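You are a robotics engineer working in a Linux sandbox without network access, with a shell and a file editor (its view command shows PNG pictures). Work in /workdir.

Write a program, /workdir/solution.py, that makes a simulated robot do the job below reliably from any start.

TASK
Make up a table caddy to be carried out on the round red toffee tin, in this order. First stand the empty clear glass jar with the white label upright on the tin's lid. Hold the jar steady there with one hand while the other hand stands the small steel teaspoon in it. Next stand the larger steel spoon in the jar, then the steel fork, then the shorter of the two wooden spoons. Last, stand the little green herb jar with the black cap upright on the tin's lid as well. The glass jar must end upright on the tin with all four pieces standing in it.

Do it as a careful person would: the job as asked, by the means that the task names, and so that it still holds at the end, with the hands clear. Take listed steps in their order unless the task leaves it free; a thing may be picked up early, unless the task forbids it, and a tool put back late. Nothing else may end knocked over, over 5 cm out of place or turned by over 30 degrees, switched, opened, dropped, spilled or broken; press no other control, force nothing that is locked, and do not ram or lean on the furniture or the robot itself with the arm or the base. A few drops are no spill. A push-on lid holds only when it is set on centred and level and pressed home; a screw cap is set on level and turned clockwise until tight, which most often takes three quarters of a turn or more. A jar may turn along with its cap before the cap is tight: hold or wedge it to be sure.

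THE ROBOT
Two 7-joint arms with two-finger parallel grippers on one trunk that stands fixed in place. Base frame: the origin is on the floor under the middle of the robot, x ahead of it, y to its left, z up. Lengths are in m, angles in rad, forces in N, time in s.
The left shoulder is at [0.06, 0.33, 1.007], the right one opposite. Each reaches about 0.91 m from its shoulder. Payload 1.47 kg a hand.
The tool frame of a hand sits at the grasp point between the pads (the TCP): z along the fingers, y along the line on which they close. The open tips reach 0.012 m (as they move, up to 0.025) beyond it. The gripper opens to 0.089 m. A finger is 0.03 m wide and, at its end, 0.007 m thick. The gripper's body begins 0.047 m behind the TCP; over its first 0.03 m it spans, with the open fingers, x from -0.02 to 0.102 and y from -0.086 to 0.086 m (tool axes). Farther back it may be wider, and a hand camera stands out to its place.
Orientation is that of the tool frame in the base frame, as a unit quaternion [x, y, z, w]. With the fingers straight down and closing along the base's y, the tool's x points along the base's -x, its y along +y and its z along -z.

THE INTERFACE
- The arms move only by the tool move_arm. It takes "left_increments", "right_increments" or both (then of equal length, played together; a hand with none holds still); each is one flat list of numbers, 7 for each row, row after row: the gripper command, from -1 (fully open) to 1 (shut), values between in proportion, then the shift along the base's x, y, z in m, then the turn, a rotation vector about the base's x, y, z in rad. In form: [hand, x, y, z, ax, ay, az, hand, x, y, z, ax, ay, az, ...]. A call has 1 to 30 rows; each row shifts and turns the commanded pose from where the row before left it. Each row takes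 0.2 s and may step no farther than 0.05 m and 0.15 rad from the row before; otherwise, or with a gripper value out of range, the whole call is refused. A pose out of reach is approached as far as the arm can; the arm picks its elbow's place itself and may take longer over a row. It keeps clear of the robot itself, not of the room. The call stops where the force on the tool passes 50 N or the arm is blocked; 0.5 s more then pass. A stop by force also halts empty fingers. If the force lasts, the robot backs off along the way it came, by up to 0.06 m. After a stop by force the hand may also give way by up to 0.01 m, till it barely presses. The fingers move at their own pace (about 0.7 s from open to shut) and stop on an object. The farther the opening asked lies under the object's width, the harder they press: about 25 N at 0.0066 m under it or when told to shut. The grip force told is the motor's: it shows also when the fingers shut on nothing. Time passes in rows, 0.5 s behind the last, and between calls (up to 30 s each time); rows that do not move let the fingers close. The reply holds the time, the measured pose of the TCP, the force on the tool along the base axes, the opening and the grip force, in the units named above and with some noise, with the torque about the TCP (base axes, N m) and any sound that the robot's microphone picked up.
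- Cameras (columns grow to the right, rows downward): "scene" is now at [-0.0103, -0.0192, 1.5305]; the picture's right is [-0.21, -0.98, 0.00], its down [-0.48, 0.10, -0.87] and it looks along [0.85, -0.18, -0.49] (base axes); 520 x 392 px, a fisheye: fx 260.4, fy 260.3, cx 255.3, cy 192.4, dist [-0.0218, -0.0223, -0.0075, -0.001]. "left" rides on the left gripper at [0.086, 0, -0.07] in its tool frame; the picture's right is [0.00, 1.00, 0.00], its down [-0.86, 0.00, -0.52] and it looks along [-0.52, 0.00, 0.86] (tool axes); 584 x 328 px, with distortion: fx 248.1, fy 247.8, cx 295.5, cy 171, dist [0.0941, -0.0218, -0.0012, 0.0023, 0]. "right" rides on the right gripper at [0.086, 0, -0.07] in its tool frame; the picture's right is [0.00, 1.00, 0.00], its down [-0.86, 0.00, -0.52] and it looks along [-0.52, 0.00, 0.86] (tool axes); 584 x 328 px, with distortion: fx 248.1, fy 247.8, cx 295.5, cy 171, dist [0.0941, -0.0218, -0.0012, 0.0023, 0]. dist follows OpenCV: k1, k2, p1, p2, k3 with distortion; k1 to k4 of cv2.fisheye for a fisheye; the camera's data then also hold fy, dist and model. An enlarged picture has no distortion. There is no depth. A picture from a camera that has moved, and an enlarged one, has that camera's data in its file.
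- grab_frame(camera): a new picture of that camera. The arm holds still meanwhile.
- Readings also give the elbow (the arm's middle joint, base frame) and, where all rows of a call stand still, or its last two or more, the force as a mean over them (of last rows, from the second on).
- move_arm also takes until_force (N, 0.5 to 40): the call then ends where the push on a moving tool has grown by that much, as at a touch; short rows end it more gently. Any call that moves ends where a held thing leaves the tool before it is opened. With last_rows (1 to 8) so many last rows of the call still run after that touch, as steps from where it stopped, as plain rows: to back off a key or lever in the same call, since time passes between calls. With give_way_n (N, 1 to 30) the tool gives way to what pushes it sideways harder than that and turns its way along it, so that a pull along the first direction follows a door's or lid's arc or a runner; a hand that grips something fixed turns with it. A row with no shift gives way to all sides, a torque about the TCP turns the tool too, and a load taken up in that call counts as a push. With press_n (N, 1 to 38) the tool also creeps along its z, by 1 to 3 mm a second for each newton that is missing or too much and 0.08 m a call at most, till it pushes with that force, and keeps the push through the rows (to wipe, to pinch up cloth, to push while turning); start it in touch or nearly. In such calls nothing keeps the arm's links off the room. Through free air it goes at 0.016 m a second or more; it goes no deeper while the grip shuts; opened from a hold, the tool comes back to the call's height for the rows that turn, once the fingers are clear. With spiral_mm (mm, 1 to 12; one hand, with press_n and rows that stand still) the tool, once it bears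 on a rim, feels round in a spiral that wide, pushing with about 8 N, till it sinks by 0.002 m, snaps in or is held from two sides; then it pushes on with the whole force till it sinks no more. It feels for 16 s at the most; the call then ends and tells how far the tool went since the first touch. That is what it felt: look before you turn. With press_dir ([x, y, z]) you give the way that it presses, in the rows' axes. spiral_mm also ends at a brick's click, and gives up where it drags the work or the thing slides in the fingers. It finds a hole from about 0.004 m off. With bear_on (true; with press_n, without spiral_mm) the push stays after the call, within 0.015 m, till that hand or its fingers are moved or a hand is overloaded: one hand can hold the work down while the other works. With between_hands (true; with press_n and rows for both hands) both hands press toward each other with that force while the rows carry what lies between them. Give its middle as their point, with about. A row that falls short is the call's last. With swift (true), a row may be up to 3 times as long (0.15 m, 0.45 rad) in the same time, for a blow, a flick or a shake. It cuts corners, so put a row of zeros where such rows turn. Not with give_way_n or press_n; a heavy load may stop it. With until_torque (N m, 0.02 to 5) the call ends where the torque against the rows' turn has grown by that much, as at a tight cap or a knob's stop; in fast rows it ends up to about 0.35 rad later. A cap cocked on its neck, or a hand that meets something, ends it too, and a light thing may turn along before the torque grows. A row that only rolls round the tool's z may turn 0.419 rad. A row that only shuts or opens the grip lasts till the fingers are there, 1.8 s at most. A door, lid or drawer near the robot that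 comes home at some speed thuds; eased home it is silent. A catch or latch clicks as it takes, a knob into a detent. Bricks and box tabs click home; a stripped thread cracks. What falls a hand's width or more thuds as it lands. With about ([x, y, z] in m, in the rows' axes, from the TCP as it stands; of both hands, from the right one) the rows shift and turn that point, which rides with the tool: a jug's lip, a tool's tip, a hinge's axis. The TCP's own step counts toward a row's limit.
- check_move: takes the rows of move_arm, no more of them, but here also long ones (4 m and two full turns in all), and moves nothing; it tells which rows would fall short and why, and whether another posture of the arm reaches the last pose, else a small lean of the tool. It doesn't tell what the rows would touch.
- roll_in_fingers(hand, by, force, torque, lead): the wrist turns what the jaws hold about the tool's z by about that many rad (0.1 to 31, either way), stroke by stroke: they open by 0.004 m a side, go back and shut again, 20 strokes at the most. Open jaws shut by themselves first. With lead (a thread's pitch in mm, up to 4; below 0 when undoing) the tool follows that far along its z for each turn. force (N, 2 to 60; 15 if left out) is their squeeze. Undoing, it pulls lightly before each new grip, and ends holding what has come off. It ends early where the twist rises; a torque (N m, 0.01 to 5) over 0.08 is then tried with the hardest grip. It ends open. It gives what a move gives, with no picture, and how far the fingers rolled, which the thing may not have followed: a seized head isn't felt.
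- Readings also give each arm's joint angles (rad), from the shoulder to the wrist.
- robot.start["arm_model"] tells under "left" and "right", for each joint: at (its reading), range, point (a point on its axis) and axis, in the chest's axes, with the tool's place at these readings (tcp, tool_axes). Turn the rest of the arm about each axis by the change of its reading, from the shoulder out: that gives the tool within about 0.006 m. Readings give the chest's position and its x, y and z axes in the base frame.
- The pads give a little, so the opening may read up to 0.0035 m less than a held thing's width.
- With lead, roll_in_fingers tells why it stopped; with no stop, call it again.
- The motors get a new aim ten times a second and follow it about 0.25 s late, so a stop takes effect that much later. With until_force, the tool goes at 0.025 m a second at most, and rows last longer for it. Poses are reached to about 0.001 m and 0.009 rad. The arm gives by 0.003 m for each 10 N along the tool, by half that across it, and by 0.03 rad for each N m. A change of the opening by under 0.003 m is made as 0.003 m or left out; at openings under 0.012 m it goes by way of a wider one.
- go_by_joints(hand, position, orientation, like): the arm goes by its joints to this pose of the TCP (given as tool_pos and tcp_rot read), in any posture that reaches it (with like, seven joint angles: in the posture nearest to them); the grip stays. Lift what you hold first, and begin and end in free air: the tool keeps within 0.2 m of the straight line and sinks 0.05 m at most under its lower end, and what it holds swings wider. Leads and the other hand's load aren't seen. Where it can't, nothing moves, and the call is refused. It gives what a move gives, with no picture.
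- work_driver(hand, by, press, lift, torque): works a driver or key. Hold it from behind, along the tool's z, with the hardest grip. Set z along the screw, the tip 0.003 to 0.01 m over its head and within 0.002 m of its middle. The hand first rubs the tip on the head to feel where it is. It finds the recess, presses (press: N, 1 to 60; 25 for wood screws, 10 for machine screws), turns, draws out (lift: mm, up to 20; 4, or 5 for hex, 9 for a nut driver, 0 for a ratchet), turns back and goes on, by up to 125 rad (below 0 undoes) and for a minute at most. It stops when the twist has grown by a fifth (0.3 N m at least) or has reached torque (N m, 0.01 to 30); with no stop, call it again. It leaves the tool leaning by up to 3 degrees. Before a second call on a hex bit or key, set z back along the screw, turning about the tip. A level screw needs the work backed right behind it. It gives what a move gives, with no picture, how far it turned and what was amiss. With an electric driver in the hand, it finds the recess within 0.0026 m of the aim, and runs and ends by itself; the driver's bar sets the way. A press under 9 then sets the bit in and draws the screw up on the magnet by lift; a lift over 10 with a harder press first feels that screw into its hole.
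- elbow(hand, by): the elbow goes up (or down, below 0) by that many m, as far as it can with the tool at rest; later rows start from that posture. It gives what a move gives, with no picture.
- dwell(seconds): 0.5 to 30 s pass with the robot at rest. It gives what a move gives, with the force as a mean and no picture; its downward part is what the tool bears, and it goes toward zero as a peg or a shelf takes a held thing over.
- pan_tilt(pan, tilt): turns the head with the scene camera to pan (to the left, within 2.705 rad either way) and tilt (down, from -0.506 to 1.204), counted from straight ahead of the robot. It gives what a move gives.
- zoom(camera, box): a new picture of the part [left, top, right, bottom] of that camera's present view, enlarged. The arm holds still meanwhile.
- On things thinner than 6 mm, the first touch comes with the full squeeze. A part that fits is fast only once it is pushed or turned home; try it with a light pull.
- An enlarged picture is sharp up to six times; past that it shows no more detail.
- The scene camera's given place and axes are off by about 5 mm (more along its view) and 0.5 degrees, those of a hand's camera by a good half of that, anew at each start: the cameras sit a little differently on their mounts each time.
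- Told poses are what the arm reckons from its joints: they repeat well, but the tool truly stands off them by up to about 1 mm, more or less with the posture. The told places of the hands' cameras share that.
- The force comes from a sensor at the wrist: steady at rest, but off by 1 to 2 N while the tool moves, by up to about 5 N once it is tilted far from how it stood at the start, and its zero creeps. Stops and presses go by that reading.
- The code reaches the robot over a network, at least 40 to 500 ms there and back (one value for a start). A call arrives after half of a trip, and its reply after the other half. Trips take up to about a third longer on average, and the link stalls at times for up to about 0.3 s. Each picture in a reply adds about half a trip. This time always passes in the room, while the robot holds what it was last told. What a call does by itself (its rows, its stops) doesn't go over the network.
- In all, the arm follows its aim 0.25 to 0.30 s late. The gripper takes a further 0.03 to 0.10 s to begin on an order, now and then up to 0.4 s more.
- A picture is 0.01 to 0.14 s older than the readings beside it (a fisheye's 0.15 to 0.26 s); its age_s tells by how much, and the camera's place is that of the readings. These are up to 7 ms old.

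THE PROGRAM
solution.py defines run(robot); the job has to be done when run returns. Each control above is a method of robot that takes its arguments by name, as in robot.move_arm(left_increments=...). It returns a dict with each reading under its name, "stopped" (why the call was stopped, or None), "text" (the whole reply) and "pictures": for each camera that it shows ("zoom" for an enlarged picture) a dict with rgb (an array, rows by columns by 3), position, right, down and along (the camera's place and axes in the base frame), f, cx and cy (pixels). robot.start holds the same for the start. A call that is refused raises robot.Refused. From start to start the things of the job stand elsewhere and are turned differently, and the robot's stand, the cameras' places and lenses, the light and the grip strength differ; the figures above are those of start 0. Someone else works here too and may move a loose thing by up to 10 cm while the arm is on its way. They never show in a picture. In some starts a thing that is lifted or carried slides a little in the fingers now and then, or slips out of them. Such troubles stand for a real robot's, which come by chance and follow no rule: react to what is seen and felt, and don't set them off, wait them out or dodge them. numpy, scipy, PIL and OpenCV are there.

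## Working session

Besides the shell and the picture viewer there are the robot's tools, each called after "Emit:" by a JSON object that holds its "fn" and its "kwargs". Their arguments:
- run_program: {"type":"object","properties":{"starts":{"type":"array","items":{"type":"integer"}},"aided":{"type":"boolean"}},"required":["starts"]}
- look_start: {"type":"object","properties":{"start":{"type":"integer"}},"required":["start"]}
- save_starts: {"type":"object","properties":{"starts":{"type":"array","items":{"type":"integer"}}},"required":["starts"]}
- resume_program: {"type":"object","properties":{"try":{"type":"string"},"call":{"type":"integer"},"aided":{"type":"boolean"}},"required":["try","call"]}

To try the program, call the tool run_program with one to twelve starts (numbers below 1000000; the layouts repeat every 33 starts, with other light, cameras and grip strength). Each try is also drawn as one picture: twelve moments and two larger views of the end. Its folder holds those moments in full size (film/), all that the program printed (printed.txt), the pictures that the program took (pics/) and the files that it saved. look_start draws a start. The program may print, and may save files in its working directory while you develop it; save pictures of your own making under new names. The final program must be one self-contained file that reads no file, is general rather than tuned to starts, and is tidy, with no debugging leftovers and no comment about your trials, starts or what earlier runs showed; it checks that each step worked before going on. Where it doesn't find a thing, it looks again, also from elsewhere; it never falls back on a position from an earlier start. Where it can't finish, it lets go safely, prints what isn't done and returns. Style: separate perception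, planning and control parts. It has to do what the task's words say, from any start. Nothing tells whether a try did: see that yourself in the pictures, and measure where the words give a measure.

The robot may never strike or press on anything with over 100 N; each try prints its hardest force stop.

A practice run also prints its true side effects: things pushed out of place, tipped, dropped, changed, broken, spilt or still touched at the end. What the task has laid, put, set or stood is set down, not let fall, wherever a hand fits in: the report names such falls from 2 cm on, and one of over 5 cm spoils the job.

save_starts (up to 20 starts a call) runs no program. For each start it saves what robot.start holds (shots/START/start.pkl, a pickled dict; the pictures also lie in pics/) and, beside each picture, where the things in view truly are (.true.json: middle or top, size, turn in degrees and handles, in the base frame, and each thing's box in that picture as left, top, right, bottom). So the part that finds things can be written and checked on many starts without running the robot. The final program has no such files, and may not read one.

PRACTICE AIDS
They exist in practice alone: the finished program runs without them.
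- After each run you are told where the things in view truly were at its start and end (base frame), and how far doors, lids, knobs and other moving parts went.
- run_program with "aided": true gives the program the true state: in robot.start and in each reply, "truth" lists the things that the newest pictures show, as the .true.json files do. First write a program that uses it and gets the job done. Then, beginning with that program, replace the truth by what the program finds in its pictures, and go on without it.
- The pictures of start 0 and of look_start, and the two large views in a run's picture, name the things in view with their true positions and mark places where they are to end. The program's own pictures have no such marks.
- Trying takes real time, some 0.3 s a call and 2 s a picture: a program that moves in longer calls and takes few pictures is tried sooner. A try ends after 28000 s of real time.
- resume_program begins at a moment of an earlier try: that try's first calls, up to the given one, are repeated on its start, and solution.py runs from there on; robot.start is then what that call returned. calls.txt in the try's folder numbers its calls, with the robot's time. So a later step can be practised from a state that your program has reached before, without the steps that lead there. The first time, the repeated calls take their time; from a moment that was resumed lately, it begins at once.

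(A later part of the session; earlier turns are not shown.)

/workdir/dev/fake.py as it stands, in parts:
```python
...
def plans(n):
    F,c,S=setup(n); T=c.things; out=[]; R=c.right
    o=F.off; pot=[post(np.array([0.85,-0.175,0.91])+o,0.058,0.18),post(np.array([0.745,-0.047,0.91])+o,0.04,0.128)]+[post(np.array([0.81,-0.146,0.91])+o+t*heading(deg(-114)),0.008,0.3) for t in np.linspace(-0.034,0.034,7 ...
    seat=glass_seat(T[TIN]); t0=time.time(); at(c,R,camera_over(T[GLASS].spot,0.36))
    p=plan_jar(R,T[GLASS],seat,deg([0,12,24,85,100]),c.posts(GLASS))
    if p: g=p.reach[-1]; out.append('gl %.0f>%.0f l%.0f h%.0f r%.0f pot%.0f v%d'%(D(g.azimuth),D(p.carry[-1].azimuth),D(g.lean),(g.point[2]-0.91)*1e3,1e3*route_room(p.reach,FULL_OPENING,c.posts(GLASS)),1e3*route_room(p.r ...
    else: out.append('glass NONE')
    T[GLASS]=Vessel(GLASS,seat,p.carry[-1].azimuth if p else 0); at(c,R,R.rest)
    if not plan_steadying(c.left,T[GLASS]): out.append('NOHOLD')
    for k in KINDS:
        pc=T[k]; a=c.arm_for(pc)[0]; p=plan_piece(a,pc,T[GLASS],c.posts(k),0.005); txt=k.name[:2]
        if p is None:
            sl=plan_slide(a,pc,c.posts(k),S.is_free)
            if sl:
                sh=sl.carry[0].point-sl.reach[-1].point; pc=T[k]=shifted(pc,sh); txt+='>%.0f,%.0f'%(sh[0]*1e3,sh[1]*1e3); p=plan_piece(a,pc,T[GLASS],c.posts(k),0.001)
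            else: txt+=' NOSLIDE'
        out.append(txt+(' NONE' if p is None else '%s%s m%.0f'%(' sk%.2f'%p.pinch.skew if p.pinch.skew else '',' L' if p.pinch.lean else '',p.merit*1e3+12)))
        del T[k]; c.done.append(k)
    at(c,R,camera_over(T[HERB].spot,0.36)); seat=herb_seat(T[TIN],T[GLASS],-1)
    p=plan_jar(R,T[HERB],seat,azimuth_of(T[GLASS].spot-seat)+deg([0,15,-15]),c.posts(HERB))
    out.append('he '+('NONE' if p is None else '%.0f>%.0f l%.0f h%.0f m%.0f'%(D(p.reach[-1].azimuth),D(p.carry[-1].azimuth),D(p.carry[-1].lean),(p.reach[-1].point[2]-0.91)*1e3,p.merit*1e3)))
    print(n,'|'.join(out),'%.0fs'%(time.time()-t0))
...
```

```bash
cd /workdir/dev; sed -i "s/' sk%.2f'%p.pinch.skew if p.pinch.skew else ''/''/" fake.py; (python3 fake.py $(seq 0 16) > /tmp/f1.txt 2>&1 & python3 fake.py $(seq 17 32) > /tmp/f2.txt 2>&1; wait); cat /tmp/f1.txt /tmp/f2.txt | cut -d'|' -f1,2,6 | grep -v "m1[0-9]|"; grep -c NO /tmp/f1.txt /tmp/f2.txt
```

```text
0 gl 6>12 l72 h57 r18 pot53 v4|te>63,-17 m4|he 81>80 l72 h46 m12 2s
1 gl 82>85 l72 h57 r74 pot4 v4|te>77,-21 m-5|he 50>50 l72 h46 m12 2s
2 gl 71>85 l72 h57 r37 pot52 v3|te>80,0 m-5|he 80>80 l72 h46 m12 2s
3 gl 82>85 l72 h57 r74 pot4 v4|te>45,-47 m7|he 48>50 l72 h46 m12 2s
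5 gl 67>85 l72 h57 r38 pot60 v3|te>56,-33 m4|he 50>50 l72 h46 m12 2s
6 gl 21>24 l50 h78 r32 pot76 v3|te>63,-17 m4|he 76>80 l72 h46 m12 2s
8 gl 40>24 l62 h71 r52 pot64 v3|te>63,-17 m4|he 66>65 l72 h46 m12 2s
9 gl 13>12 l62 h71 r22 pot62 v4|te>121,-32 m4|he 68>65 l72 h46 m12 2s
10 gl 81>85 l72 h57 r37 pot48 v4|te>63,-17 m4|he 53>50 l72 h46 m12 2s
11 gl 29>24 l50 h78 r37 pot68 v3|te>106,-28 m4|he 81>80 l72 h46 m12 2s
12 gl 83>85 l72 h57 r51 pot31 v4|te>63,-17 m-5|he 54>50 l72 h46 m12 2s
13 gl 88>85 l72 h57 r57 pot22 v4|te>63,-17 m-5|he 77>80 l72 h46 m12 2s
16 gl 82>85 l72 h57 r74 pot4 v4|te>63,-17 m-5|he 75>80 l72 h46 m12 2s
19 gl 17>12 l72 h57 r20 pot47 v4|te>63,-17 m4|he 51>50 l72 h46 m12 2s
20 gl 73>85 l72 h57 r50 pot34 v4|te>80,0 m-5|he 63>65 l72 h46 m12 2s
21 gl 4>0 l50 h78 r35 pot66 v3|te>63,-17 m4|he 68>65 l72 h46 m12 2s
26 gl 87>85 l72 h57 r47 pot22 v4|te m8|he 85>80 l72 h46 m12 1s
30 gl 23>24 l50 h78 r33 pot61 v4|te>63,-17 m4|he 49>50 l72 h46 m12 2s
31 gl 82>85 l72 h57 r44 pot4 v4|te m7|he 76>80 l72 h46 m12 1s
32 gl 41>24 l72 h57 r40 pot67 v3|te>80,0 m4|he 55>50 l72 h46 m12 2s
/tmp/f1.txt:0
/tmp/f2.txt:0
```

Emit:
{"fn": "run_program", "kwargs": {"starts": [11,19,3], "aided": true}}

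```text
start 11: the program ran to its end; ended at 154 s after 69 calls; force stops 0; side effects: none; picture: runs/010_start11/film.png
truly, at the start (base frame, m): glass jar middle [0.694, -0.234, 0.967], turned 119.0 degrees; tin of toffees middle [0.507, -0.106, 0.949], turned -179.0 degrees; teaspoon middle [0.53, -0.23, 0.917], turned 0.0 degrees; glass jar top [0.694, -0.234, 0.914], turned 119.0 degrees; spoon middle [0.455, 0.14, 0.919], turned -90.0 degrees; fork middle [0.52, 0.15, 0.921], turned -90.0 degrees; short wooden spoon middle [0.39, 0.15, 0.916], turned 0.0 degrees; spice jar middle [0.383, -0.249, 0.959], turned 101.0 degrees; blender plug middle [0.612, 0.057, 0.927], turned -58.0 degrees; scouring sponge middle [0.58, 0.31, 0.924]; salt lid middle [0.678, -0.112, 1.048], turned -142.0 degrees; tomato middle [0.654, 0.274, 0.954], turned 110.0 degrees; lime middle [0.696, 0.212, 0.96], turned -89.0 degrees; apricot middle [0.643, 0.316, 0.949], turned -90.0 degrees; courgette middle [0.731, 0.132, 0.95], turned -90.0 degrees; salt canister middle [0.678, -0.112, 0.981], turned -142.0 degrees
truly, at the end (base frame, m): glass jar middle [0.518, -0.082, 1.045], turned 113.0 degrees; tin of toffees middle [0.507, -0.106, 0.949], turned -179.0 degrees; teaspoon middle [0.702, -0.359, 0.922], turned 143.0 degrees; glass jar top [0.518, -0.082, 0.992], turned 113.0 degrees; spoon middle [0.455, 0.14, 0.919], turned -90.0 degrees; fork middle [0.52, 0.15, 0.921], turned -90.0 degrees; short wooden spoon middle [0.39, 0.15, 0.916], turned 0.0 degrees; spice jar middle [0.383, -0.249, 0.959], turned 101.0 degrees; front left ring knob middle [0.364, -0.452, 0.812], turned to 0.0 degrees (shut 0.0, open 180.0); front right ring knob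 middle [0.364, -0.524, 0.812], turned to 0.0 degrees (shut 0.0, open 180.0); scouring sponge middle [0.58, 0.31, 0.924]; rear left ring knob middle [0.364, -0.596, 0.812], turned to 0.0 degrees (shut 0.0, open 180.0); apricot middle [0.643, 0.316, 0.949], turned -90.0 degrees; tomato middle [0.67, 0.357, 0.955], turned 160.0 degrees; tomato middle [0.654, 0.274, 0.954], turned 110.0 degrees; rear right ring knob middle [0.364, -0.668, 0.812], turned to 0.0 degrees (shut 0.0, open 180.0)
truly, parts that move: cutlery drawer slides from 0 (shut) to 370 (open) mm: 0 at the start, 0 to 0 on the way, 0 at the end; front left ring knob turns from 0 (shut) to 180 (open) degrees: 0 at the start, 0 to 0 on the way, 0 at the end; front right ring knob turns from 0 (shut) to 180 (open) degrees: 0 at the start, 0 to 0 on the way, 0 at the end; rear left ring knob turns from 0 (shut) to 180 (open) degrees: 0 at the start, 0 to 0 on the way, 0 at the end; rear right ring knob turns from 0 (shut) to 180 (open) degrees: 0 at the start, 0 to 0 on the way, 0 at the end; utensil drawer slides from 0 (shut) to 370 (open) mm: 0 at the start, 0 to 0 on the way, 0 at the end
teaspoon: the right hand lost its load
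teaspoon: there is no room at the teaspoon
teaspoon: there is no room at the teaspoon
teaspoon: there is no room at the teaspoon
teaspoon: there is no room at the teaspoon
teaspoon: there is no room at the teaspoon
teaspoon: there is no room at the teaspoon
teaspoon: there is no room at the teaspoon

start 19: the program ran to its end; ended at 390 s after 177 calls; force stops 0; side effects: none; picture: runs/010_start19/film.png
truly, at the start (base frame, m): glass jar middle [0.757, -0.174, 0.967], turned 107.0 degrees; tin of toffees middle [0.53, -0.03, 0.949], turned -90.0 degrees; teaspoon middle [0.58, -0.18, 0.917], turned 0.0 degrees; glass jar top [0.757, -0.174, 0.914], turned 107.0 degrees; spoon middle [0.505, 0.19, 0.919], turned -90.0 degrees; fork middle [0.57, 0.2, 0.921], turned -90.0 degrees; short wooden spoon middle [0.44, 0.2, 0.916], turned 0.0 degrees; spice jar middle [0.437, -0.173, 0.959], turned 51.0 degrees
truly, at the end (base frame, m): glass jar middle [0.559, -0.009, 1.045], turned 94.0 degrees; tin of toffees middle [0.53, -0.03, 0.949], turned -90.0 degrees; teaspoon middle [0.567, -0.02, 1.054], turned -135.0 degrees; glass jar top [0.559, -0.009, 0.992], turned 94.0 degrees; spoon middle [0.569, -0.031, 1.079], turned 138.0 degrees; fork middle [0.56, -0.023, 1.077], turned 117.0 degrees; short wooden spoon middle [0.57, -0.029, 1.106], turned 28.0 degrees; spice jar middle [0.505, -0.081, 1.037], turned 49.0 degrees; front left ring knob middle [0.414, -0.402, 0.812], turned to 0.0 degrees (shut 0.0, open 180.0); front right ring knob middle [0.414, -0.474, 0.812], turned to 0.0 degrees (shut 0.0, open 180.0); rear left ring knob middle [0.414, -0.546, 0.812], turned to 0.0 degrees (shut 0.0, open 180.0); scouring sponge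 middle [0.63, 0.36, 0.924]; rear right ring knob middle [0.414, -0.618, 0.812], turned to 0.0 degrees (shut 0.0, open 180.0); apricot middle [0.693, 0.366, 0.949], turned -90.0 degrees; tomato middle [0.704, 0.324, 0.954], turned 110.0 degrees; tomato middle [0.72, 0.407, 0.955], turned 160.0 degrees
truly, parts that move: front left ring knob turns from 0 (shut) to 180 (open) degrees: 0 at the start, 0 to 0 on the way, 0 at the end; front right ring knob turns from 0 (shut) to 180 (open) degrees: 0 at the start, 0 to 0 on the way, 0 at the end; rear left ring knob turns from 0 (shut) to 180 (open) degrees: 0 at the start, 0 to 0 on the way, 0 at the end; rear right ring knob turns from 0 (shut) to 180 (open) degrees: 0 at the start, 0 to 0 on the way, 0 at the end; utensil drawer slides from 0 (shut) to 370 (open) mm: 0 at the start, 0 to 0 on the way, 0 at the end; oven heat knob turns from 0 (shut) to 220 (open) degrees: 0 at the start, 0 to 0 on the way, 0 at the end; blender button slides from 0 (shut) to 2 (open) mm: -0 at the start, -0 to -0 on the way, -0 at the end
glass jar: the right hand was stopped or fell short
teaspoon: the right hand lost its load
held teaspoon [1. 1. 5.] 76 [1.141, 1.281] foot expected 1.144
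held spoon [3. 2. 5.] 77 [1.142, 1.331] foot expected 1.144
held fork [-1.  0.  1.] 79 [1.139, 1.335] foot expected 1.144
held short wooden spoon [-1. -0.  1.] 17 [1.141, 1.38] foot expected 1.144

start 3: the program ran to its end; ended at 307 s after 137 calls; force stops 0; side effects: none; picture: runs/010_start3/film.png
truly, at the start (base frame, m): glass jar middle [0.734, -0.186, 0.967], turned -98.0 degrees; tin of toffees middle [0.48, -0.03, 0.949], turned -90.0 degrees; teaspoon middle [0.528, -0.162, 0.917], turned -1.0 degrees; spoon middle [0.455, 0.19, 0.919], turned -90.0 degrees; fork middle [0.52, 0.2, 0.921], turned -90.0 degrees; short wooden spoon middle [0.39, 0.2, 0.916], turned 0.0 degrees; spice jar middle [0.384, -0.175, 0.959], turned -152.0 degrees; blender plug middle [0.612, 0.107, 0.927], turned -58.0 degrees; salt lid middle [0.678, -0.062, 1.048], turned -142.0 degrees; scouring sponge middle [0.58, 0.36, 0.924]; tomato middle [0.654, 0.324, 0.954], turned 110.0 degrees; lime middle [0.696, 0.262, 0.96], turned -89.0 degrees; apricot middle [0.643, 0.366, 0.949], turned -90.0 degrees; salt canister middle [0.678, -0.062, 0.981], turned -142.0 degrees; courgette middle [0.731, 0.182, 0.95], turned -90.0 degrees
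truly, at the end (base frame, m): glass jar middle [0.501, -0.006, 1.045], turned -95.0 degrees; tin of toffees middle [0.48, -0.03, 0.949], turned -90.0 degrees; teaspoon middle [0.51, -0.012, 1.053], turned -123.0 degrees; spoon middle [0.516, -0.025, 1.079], turned 141.0 degrees; fork middle [0.507, -0.017, 1.076], turned 124.0 degrees; short wooden spoon middle [0.507, -0.032, 1.103], turned 22.0 degrees; spice jar middle [0.457, -0.082, 1.037], turned -141.0 degrees; front left ring knob middle [0.364, -0.402, 0.812], turned to 0.0 degrees (shut 0.0, open 180.0); scouring sponge middle [0.58, 0.36, 0.924]; front right ring knob middle [0.364, -0.474, 0.812], turned to 0.0 degrees (shut 0.0, open 180.0); rear left ring knob middle [0.364, -0.546, 0.812], turned to 0.0 degrees (shut 0.0, open 180.0); apricot middle [0.643, 0.366, 0.949], turned -90.0 degrees; tomato middle [0.654, 0.324, 0.954], turned 110.0 degrees; tomato middle [0.67, 0.407, 0.955], turned 160.0 degrees; rear right ring knob middle [0.364, -0.618, 0.812], turned to 0.0 degrees (shut 0.0, open 180.0); oven heat knob middle [0.364, -0.69, 0.812], turned to 0.0 degrees (shut 0.0, open 220.0)
truly, parts that move: hood fan button slides from 0 (shut) to 2 (open) mm: -0 at the start, -0 to -0 on the way, -0 at the end; cutlery drawer slides from 0 (shut) to 370 (open) mm: 0 at the start, 0 to 0 on the way, 0 at the end; front left ring knob turns from 0 (shut) to 180 (open) degrees: 0 at the start, 0 to 0 on the way, 0 at the end; front right ring knob turns from 0 (shut) to 180 (open) degrees: 0 at the start, 0 to 0 on the way, 0 at the end; rear left ring knob turns from 0 (shut) to 180 (open) degrees: 0 at the start, 0 to 0 on the way, 0 at the end; rear right ring knob turns from 0 (shut) to 180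 (open) degrees: 0 at the start, 0 to 0 on the way, 0 at the end; oven heat knob turns from 0 (shut) to 220 (open) degrees: 0 at the start, 0 to 0 on the way, 0 at the end; utensil drawer slides from 0 (shut) to 370 (open) mm: 0 at the start, 0 to 0 on the way, 0 at the end
held teaspoon [-3.  1.  1.] 76 [1.138, 1.278] foot expected 1.144
held spoon [-0.  2.  3.] 77 [1.14, 1.328] foot expected 1.144
held fork [-1.  3.  1.] 79 [1.139, 1.335] foot expected 1.144
held short wooden spoon [-1.  4. -0.] 17 [1.141, 1.38] foot expected 1.144
```

```bash
cd /workdir/dev; python3 lg.py 010_start11 44 54 teaspoon | cut -c1-150; echo; python3 lg.py 010_start19 12 26 'glass jar' 'tin of toffees'| cut -c1-170;  python3 lg.py 010_start19 55 76 teaspoon | cut -c1-150 | grep -v park
```

```text
44 grab_f hand_view<close_loo [teasp [0.634, -0.255, 0.917] 2]
45 move_a feel<pick_up_p t112 R(0.587 -0.257 0.935|-178  0) g30.0 F[0, 0, 0] STOP stopped in row 5 (right hand
46 move_a set_openi<take t114 R(0.587 -0.257 0.935|-178 -0) g9.2 F[0, 0, 0]
47 move_a go<pick_up_p t117 R(0.587 -0.258 1.115|-178  0) g4.8 F[0, 1, -2]
48 move_a go<measure_h t118 R(0.586 -0.255 1.115|-180 -0) g0.0 F[0, 0, 0] STOP stopped in row 1 (right hand ['heard: thud']
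49 move_a park<clear_han t124 R(0.329 -0.419 1.150|  -0 17) g0.0 F[0, 1, -1]
50 move_a set_openi<let_go t126 L(0.515 -0.076 1.036| -66 85) g88.8 F[-1, 0, 1]
51 move_a park<clear_han t129 L(0.479 0.007 1.036| -66 85) g88.8 F[-1, 0, 1]
52 move_a park<clear_han t131 L(0.479 0.005 1.115| -66 85) g88.8 F[-1, 0, 1]
53 move_a park<clear_han t136 L(0.328 0.419 1.150|  -0 17) g88.8 F[0, 0, 0]

12 move_a go<lift_jar t26 R(0.750 -0.176 1.054|  17 72) g88.8 F[0, 0, 0]
13 grab_f hand_view<close_loo [glass [0.757, -0.174, 0.967] 107] [tin o [0.53, -0.03, 0.949] -90]
14 move_a go<creep t30 R(0.749 -0.176 0.967|  17 72) g88.8 F[0, 0, 0]
15 move_a set_openi<take t32 R(0.749 -0.176 0.968|  17 72) g83.6 F[-1, 1, 3]
16 move_a go<lift_jar t34 R(0.749 -0.176 1.067|  17 72) g83.6 F[0, 0, -2]
17 move_a go<lift_jar t38 R(0.534 -0.006 1.066|  12 72) g83.6 F[0, 0, -2]
18 zoom close_up<check [glass [0.543, -0.006, 1.065] 101] [tin o [0.53, -0.03, 0.949] -90]
19 move_a feel<set_down_ t40 R(0.534 -0.006 1.046|  12 72) g83.6 F[0, 0, 0] STOP stopped in row 2 (right hand
20 move_a set_openi<let_go t41 R(0.535 -0.006 1.046|  12 72) g88.8 F[0, 0, 0]
21 move_a go<stand_gla t43 R(0.534 -0.006 1.151|  12 72) g88.8 F[0, 0, 0]
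22 move_a go<look_down t45 R(0.508 -0.006 1.188|   2 38) g88.8 F[0, 0, 0]
23 move_a park<clear_han t48 R(0.400 -0.340 1.179|   2 38) g88.8 F[0, 0, 0]
24 go_by_ park<clear_han t53 R(0.330 -0.421 1.150|   0 17) g88.8 F[0, 0, 0]
25 zoom close_up<survey [glass [0.543, -0.005, 1.045] 101] [tin o [0.53, -0.03, 0.949] -90]
55 zoom close_up<survey [teasp [0.639, -0.195, 0.917] 2]
56 zoom close_up<survey [teasp [0.639, -0.195, 0.917] 2]
57 move_a go<steady_gl t115 L(0.527 0.069 1.036| -78 85) g88.8 F[0, 1, -1]
58 grab_f hand_view<close_loo [teasp [0.639, -0.195, 0.917] 2]
59 move_a go<creep t119 L(0.541 0.000 1.037| -78 85) g88.8 F[-1, 1, -1]
60 move_a set_openi<take t121 L(0.541 0.000 1.037| -78 85) g83.2 F[-1, 1, 0]
61 move_a set_openi<hover_ove t122 R(0.331 -0.421 1.147|  -0 17) g30.0 F[0, 0, 0]
62 move_a go<hover_ove t128 R(0.593 -0.199 1.114|-178 -0) g30.0 F[0, -1, 0]
63 move_a go<creep t132 R(0.592 -0.199 1.020|-178 -0) g30.0 F[0, 0, 0]
64 grab_f hand_view<close_loo [teasp [0.639, -0.195, 0.917] 2]
65 move_a feel<pick_up_p t137 R(0.593 -0.199 0.935|-178 -0) g30.0 F[0, 0, 1] STOP stopped in row 5 (right hand
66 move_a set_openi<take t139 R(0.593 -0.198 0.935|-178 -0) g8.8 F[0, -1, 1]
67 move_a go<pick_up_p t140 R(0.593 -0.199 1.019|-178 -0) g0.0 F[0, 0, 0] STOP stopped in row 5 (right hand
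71 move_a set_openi<let_go t154 L(0.541 0.000 1.037| -78 85) g88.8 F[-1, 1, -1]
75 zoom close_up<survey [teasp [0.63, -0.199, 0.917] 2]
```

```bash
cd /workdir; ls; ls dev src; wc -l src/* dev/*.py; cat src/a_head.py src/b_see.py
```

```text
__pycache__
dev
pics
runs
shots
solution.py
src
start0
dev:
aid.py
base.py
build.sh
common.py
dbg1.py
exp1.py
exp2.py
exp3.py
fake.py
k2.py
kin.py
lg.py
logger.py
sol.py
util.py
v.png
v2.png
v_left.png
v_right.png
v_scene.png
xa.py

src:
a_head.py
b_see.py
c_plan.py
d_control.py
e_job.py
   213 src/a_head.py
    35 src/b_see.py
   369 src/c_plan.py
   187 src/d_control.py
   211 src/e_job.py
    36 dev/aid.py
    64 dev/base.py
    35 dev/common.py
    11 dev/dbg1.py
    30 dev/exp1.py
    49 dev/exp2.py
   110 dev/exp3.py
    43 dev/fake.py
    31 dev/k2.py
    32 dev/kin.py
    27 dev/lg.py
    18 dev/logger.py
  1069 dev/sol.py
    16 dev/util.py
     8 dev/xa.py
  2594 total
"""Make up a table caddy on the toffee tin.

The glass jar is stood on the tin's lid, the teaspoon (while the other hand holds the jar), the
spoon, the fork and the short wooden spoon are stood in it, and the herb jar is stood beside it.

Parts: geometry, perception (pictures to things), planning (things to routes), control (routes to
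robot calls) and the job itself. Lengths are in m, angles in rad, all in the base frame.
"""
from dataclasses import dataclass, replace
from enum import Enum
from functools import lru_cache
from itertools import product

import cv2
import numpy as np
from scipy.optimize import minimize
from scipy.spatial.transform import Rotation

# ======================================================================================
# The things and their measures
# ======================================================================================

WORKTOP = 0.91            # height of the worktop; every pick and set-down ends by touch
CUPBOARD_FRONT, CUPBOARD_BOTTOM = 0.53, 1.45      # the wall cupboards keep within these


@dataclass(frozen=True)
class Shape:
    """A vessel. Its cross-section is a superellipse: round at power 2, squarer above that."""
    name: str
    outline: tuple        # (height, half width) from the foot up
    power: float = 2.0

    @property
    def height(self):
        return self.outline[-1][0]

    @property
    def radius(self):
        return max(half for _, half in self.outline)

    @property
    def reach(self):
        """From its axis to a corner."""
        return self.radius * 2 ** (0.5 - 1 / self.power)

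    def wall(self, heights, angles):
        """Points of its wall in its own frame."""
        heights, angles = np.broadcast_arrays(heights, angles)
        cos, sin = np.cos(angles), np.sin(angles)
        out = np.interp(heights, *zip(*self.outline)) / (abs(cos) ** self.power + abs(sin) ** self.power) ** (1 / self.power)
        return np.stack([out * cos, out * sin, heights], -1)


TIN = Shape("toffee tin", ((0.0, 0.093), (0.078, 0.095)))
GLASS = Shape("glass jar", ((0.0, 0.039), (0.005, 0.042), (0.088, 0.042), (0.097, 0.036), (0.114, 0.036)), 3.25)
HERB = Shape("herb jar", ((0.0, 0.0195), (0.068, 0.0195), (0.078, 0.017), (0.098, 0.017)))
SALT = Shape("salt canister", ((0.0, 0.033), (0.145, 0.034)))
LID = WORKTOP + TIN.height


@dataclass(frozen=True)
class Kind:
    """A piece of cutlery. Its foot is the end that goes down into the jar."""
    name: str
    outline: tuple        # (distance from the foot, half width, height when it lies) along it
    grips: tuple          # distances from the foot at which it may be pinched, best first
    wooden: bool = False

    @property
    def length(self):
        return self.outline[-1][0]

    def profile(self, along):
        """Half width and height at these distances from the foot."""
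        table = np.array(self.outline)
        return np.interp(along, table[:, 0], table[:, 1]), np.interp(along, table[:, 0], table[:, 2])


TEASPOON = Kind("teaspoon", (
    (0.0, 0.002, 0.012), (0.003, 0.006, 0.012), (0.011, 0.0115, 0.011), (0.023, 0.0145, 0.010),
    (0.034, 0.013, 0.010), (0.042, 0.008, 0.010), (0.047, 0.003, 0.011), (0.090, 0.0038, 0.008),
    (0.130, 0.0047, 0.003), (0.137, 0.004, 0.002), (0.140, 0.001, 0.002)), (0.116, 0.122, 0.108))
SPOON = Kind("spoon", (
    (0.0, 0.003, 0.016), (0.004, 0.009, 0.016), (0.015, 0.016, 0.015), (0.031, 0.0195, 0.013),
    (0.046, 0.017, 0.013), (0.057, 0.010, 0.013), (0.063, 0.003, 0.014), (0.120, 0.005, 0.010),
    (0.176, 0.006, 0.004), (0.185, 0.005, 0.003), (0.189, 0.001, 0.003)), (0.136, 0.150, 0.165, 0.120))
FORK = Kind("fork", (
    (0.0, 0.0115, 0.020), (0.025, 0.012, 0.008), (0.052, 0.0125, 0.003), (0.062, 0.0115, 0.006),
    (0.074, 0.006, 0.011), (0.085, 0.003, 0.013), (0.135, 0.0047, 0.008), (0.183, 0.0056, 0.003),
    (0.191, 0.0046, 0.002), (0.195, 0.001, 0.002)), (0.138, 0.152, 0.168, 0.122))
WOODEN_SPOON = Kind("short wooden spoon", (
    (0.0, 0.004, 0.0055), (0.003, 0.0056, 0.0055), (0.187, 0.005, 0.0065), (0.191, 0.011, 0.0065),
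    (0.202, 0.0175, 0.0065), (0.216, 0.020, 0.0065), (0.231, 0.017, 0.0065), (0.242, 0.009, 0.0065),
    (0.246, 0.002, 0.0065)), (0.160, 0.145, 0.130), wooden=True)
KINDS = (TEASPOON, SPOON, FORK, WOODEN_SPOON)

# ======================================================================================
# Geometry
# ======================================================================================

UP = np.array([0.0, 0.0, 1.0])
deg = np.radians


def heading(azimuth):
    return np.array([np.cos(azimuth), np.sin(azimuth), 0.0])


def azimuth_of(vector):
    return float(np.arctan2(vector[1], vector[0]))


def nearest_angle(angle, to, period=2 * np.pi):
    return to + (angle - to + period / 2) % period - period / 2


def at_height(point, z):
    return np.array([point[0], point[1], z], float)


def apart(a, b):
    """Level distance between two points."""
    return float(np.hypot(a[0] - b[0], a[1] - b[1]))


def turn_between(first, second):
    return Rotation.from_matrix(second @ first.T).as_rotvec()


@dataclass(frozen=True, eq=False)
class Pose:
    """A hand whose fingers close level. They lean from straight down toward the azimuth, which is
    also the camera's side. The azimuth is not wrapped: it tells how the wrist is wound."""
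    point: np.ndarray
    azimuth: float
    lean: float

    @property
    def axes(self):
        ahead, sin, cos = heading(self.azimuth), np.sin(self.lean), np.cos(self.lean)
        return np.column_stack([ahead * cos + UP * sin, [ahead[1], -ahead[0], 0.0], ahead * sin - UP * cos])

    def moved(self, shift):
        return replace(self, point=self.point + shift)

    def at(self, z):
        return replace(self, point=at_height(self.point, z))

    def placing(self, local, target):
        """The same bearing, moved so that a point of the tool frame lies at the target."""
        return replace(self, point=target - self.axes @ local)

    def to_base(self, local):
        return self.point + local @ self.axes.T

    def to_tool(self, points):
        return (points - self.point) @ self.axes


@dataclass(frozen=True, eq=False)
class Vessel:
    """A vessel at its spot (the point of the surface under its middle). The yaw is the way that a
    face looks, or, if it has fallen over, the way that its top points."""
    shape: Shape
    spot: np.ndarray
    yaw: float = 0.0
    fallen: bool = False

    @property
    def axes(self):
        ahead = heading(self.yaw)
        side = np.cross(UP, ahead)
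        return np.column_stack([-UP, side, ahead] if self.fallen else [ahead, side, UP])

    @property
    def foot(self):
        if self.fallen:
            return self.spot + self.shape.radius * UP - self.shape.height / 2 * heading(self.yaw)
        return self.spot

    def to_base(self, local):
        return self.foot + local @ self.axes.T

    def on_axis(self, height):
        return self.foot + np.multiply.outer(height, self.axes[:, 2])

    def hull(self):
        heights = np.array([height for height, _ in self.shape.outline])[:, None]
        return self.to_base(self.shape.wall(heights, np.arange(8) * np.pi / 4)).reshape(-1, 3)


@dataclass(frozen=True, eq=False)
class Piece:
    """A lying piece at its spot (the point of the surface under its middle). Its foot points to the yaw."""
    kind: Kind
    spot: np.ndarray
    yaw: float

    def spine(self, along):
        """Points of its middle line at these distances from the foot."""
        along = np.asarray(along, float)
        ahead = (self.kind.length / 2 - along)[..., None] * heading(self.yaw)
        return self.spot + ahead + self.kind.profile(along)[1][..., None] * UP


def shifted(thing, shift):
    return replace(thing, spot=thing.spot + shift)


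def agree(first, second, within):
    """Whether two sightings of a vessel show it in the same place and stance."""
    return first.fallen == second.fallen and np.linalg.norm(first.spot - second.spot) < within

# ======================================================================================
# Perception
# ======================================================================================


class View:
    """A picture with its camera."""

    def __init__(self, picture):
        self.rgb = picture.get("rgb")
        self.place = np.array(picture["position"], float)
        self.axes = Rotation.from_matrix([picture["right"], picture["down"], picture["along"]]).as_matrix()
        self.focal = np.array([picture["f"], picture.get("fy", picture["f"])], float)
        self.centre = np.array([picture["cx"], picture["cy"]], float)
        self.lens = picture.get("dist")
        self.fisheye = picture.get("model") == "fisheye"

    def project(self, points):
        x, y, z = np.moveaxis((np.asarray(points, float) - self.place) @ self.axes.T, -1, 0)
        if self.fisheye:
            radius = np.hypot(x, y) + 1e-12
            angle = np.arctan2(radius, z)
            scale = angle * np.polyval([*self.lens[::-1], 1.0], angle ** 2) / radius
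            x, y = x * scale, y * scale
        else:
            x, y = x / np.maximum(z, 1e-6), y / np.maximum(z, 1e-6)
            if self.lens is not None:
                k1, k2, p1, p2, k3 = self.lens
                square = np.minimum(x * x + y * y, 3.0)
                scale = 1 + square * (k1 + square * (k2 + square * k3))
                x, y = (x * scale + 2 * p1 * x * y + p2 * (square + 2 * x * x),
                        y * scale + 2 * p2 * x * y + p1 * (square + 2 * y * y))
        return np.stack([x, y], -1) * self.focal + self.centre
```

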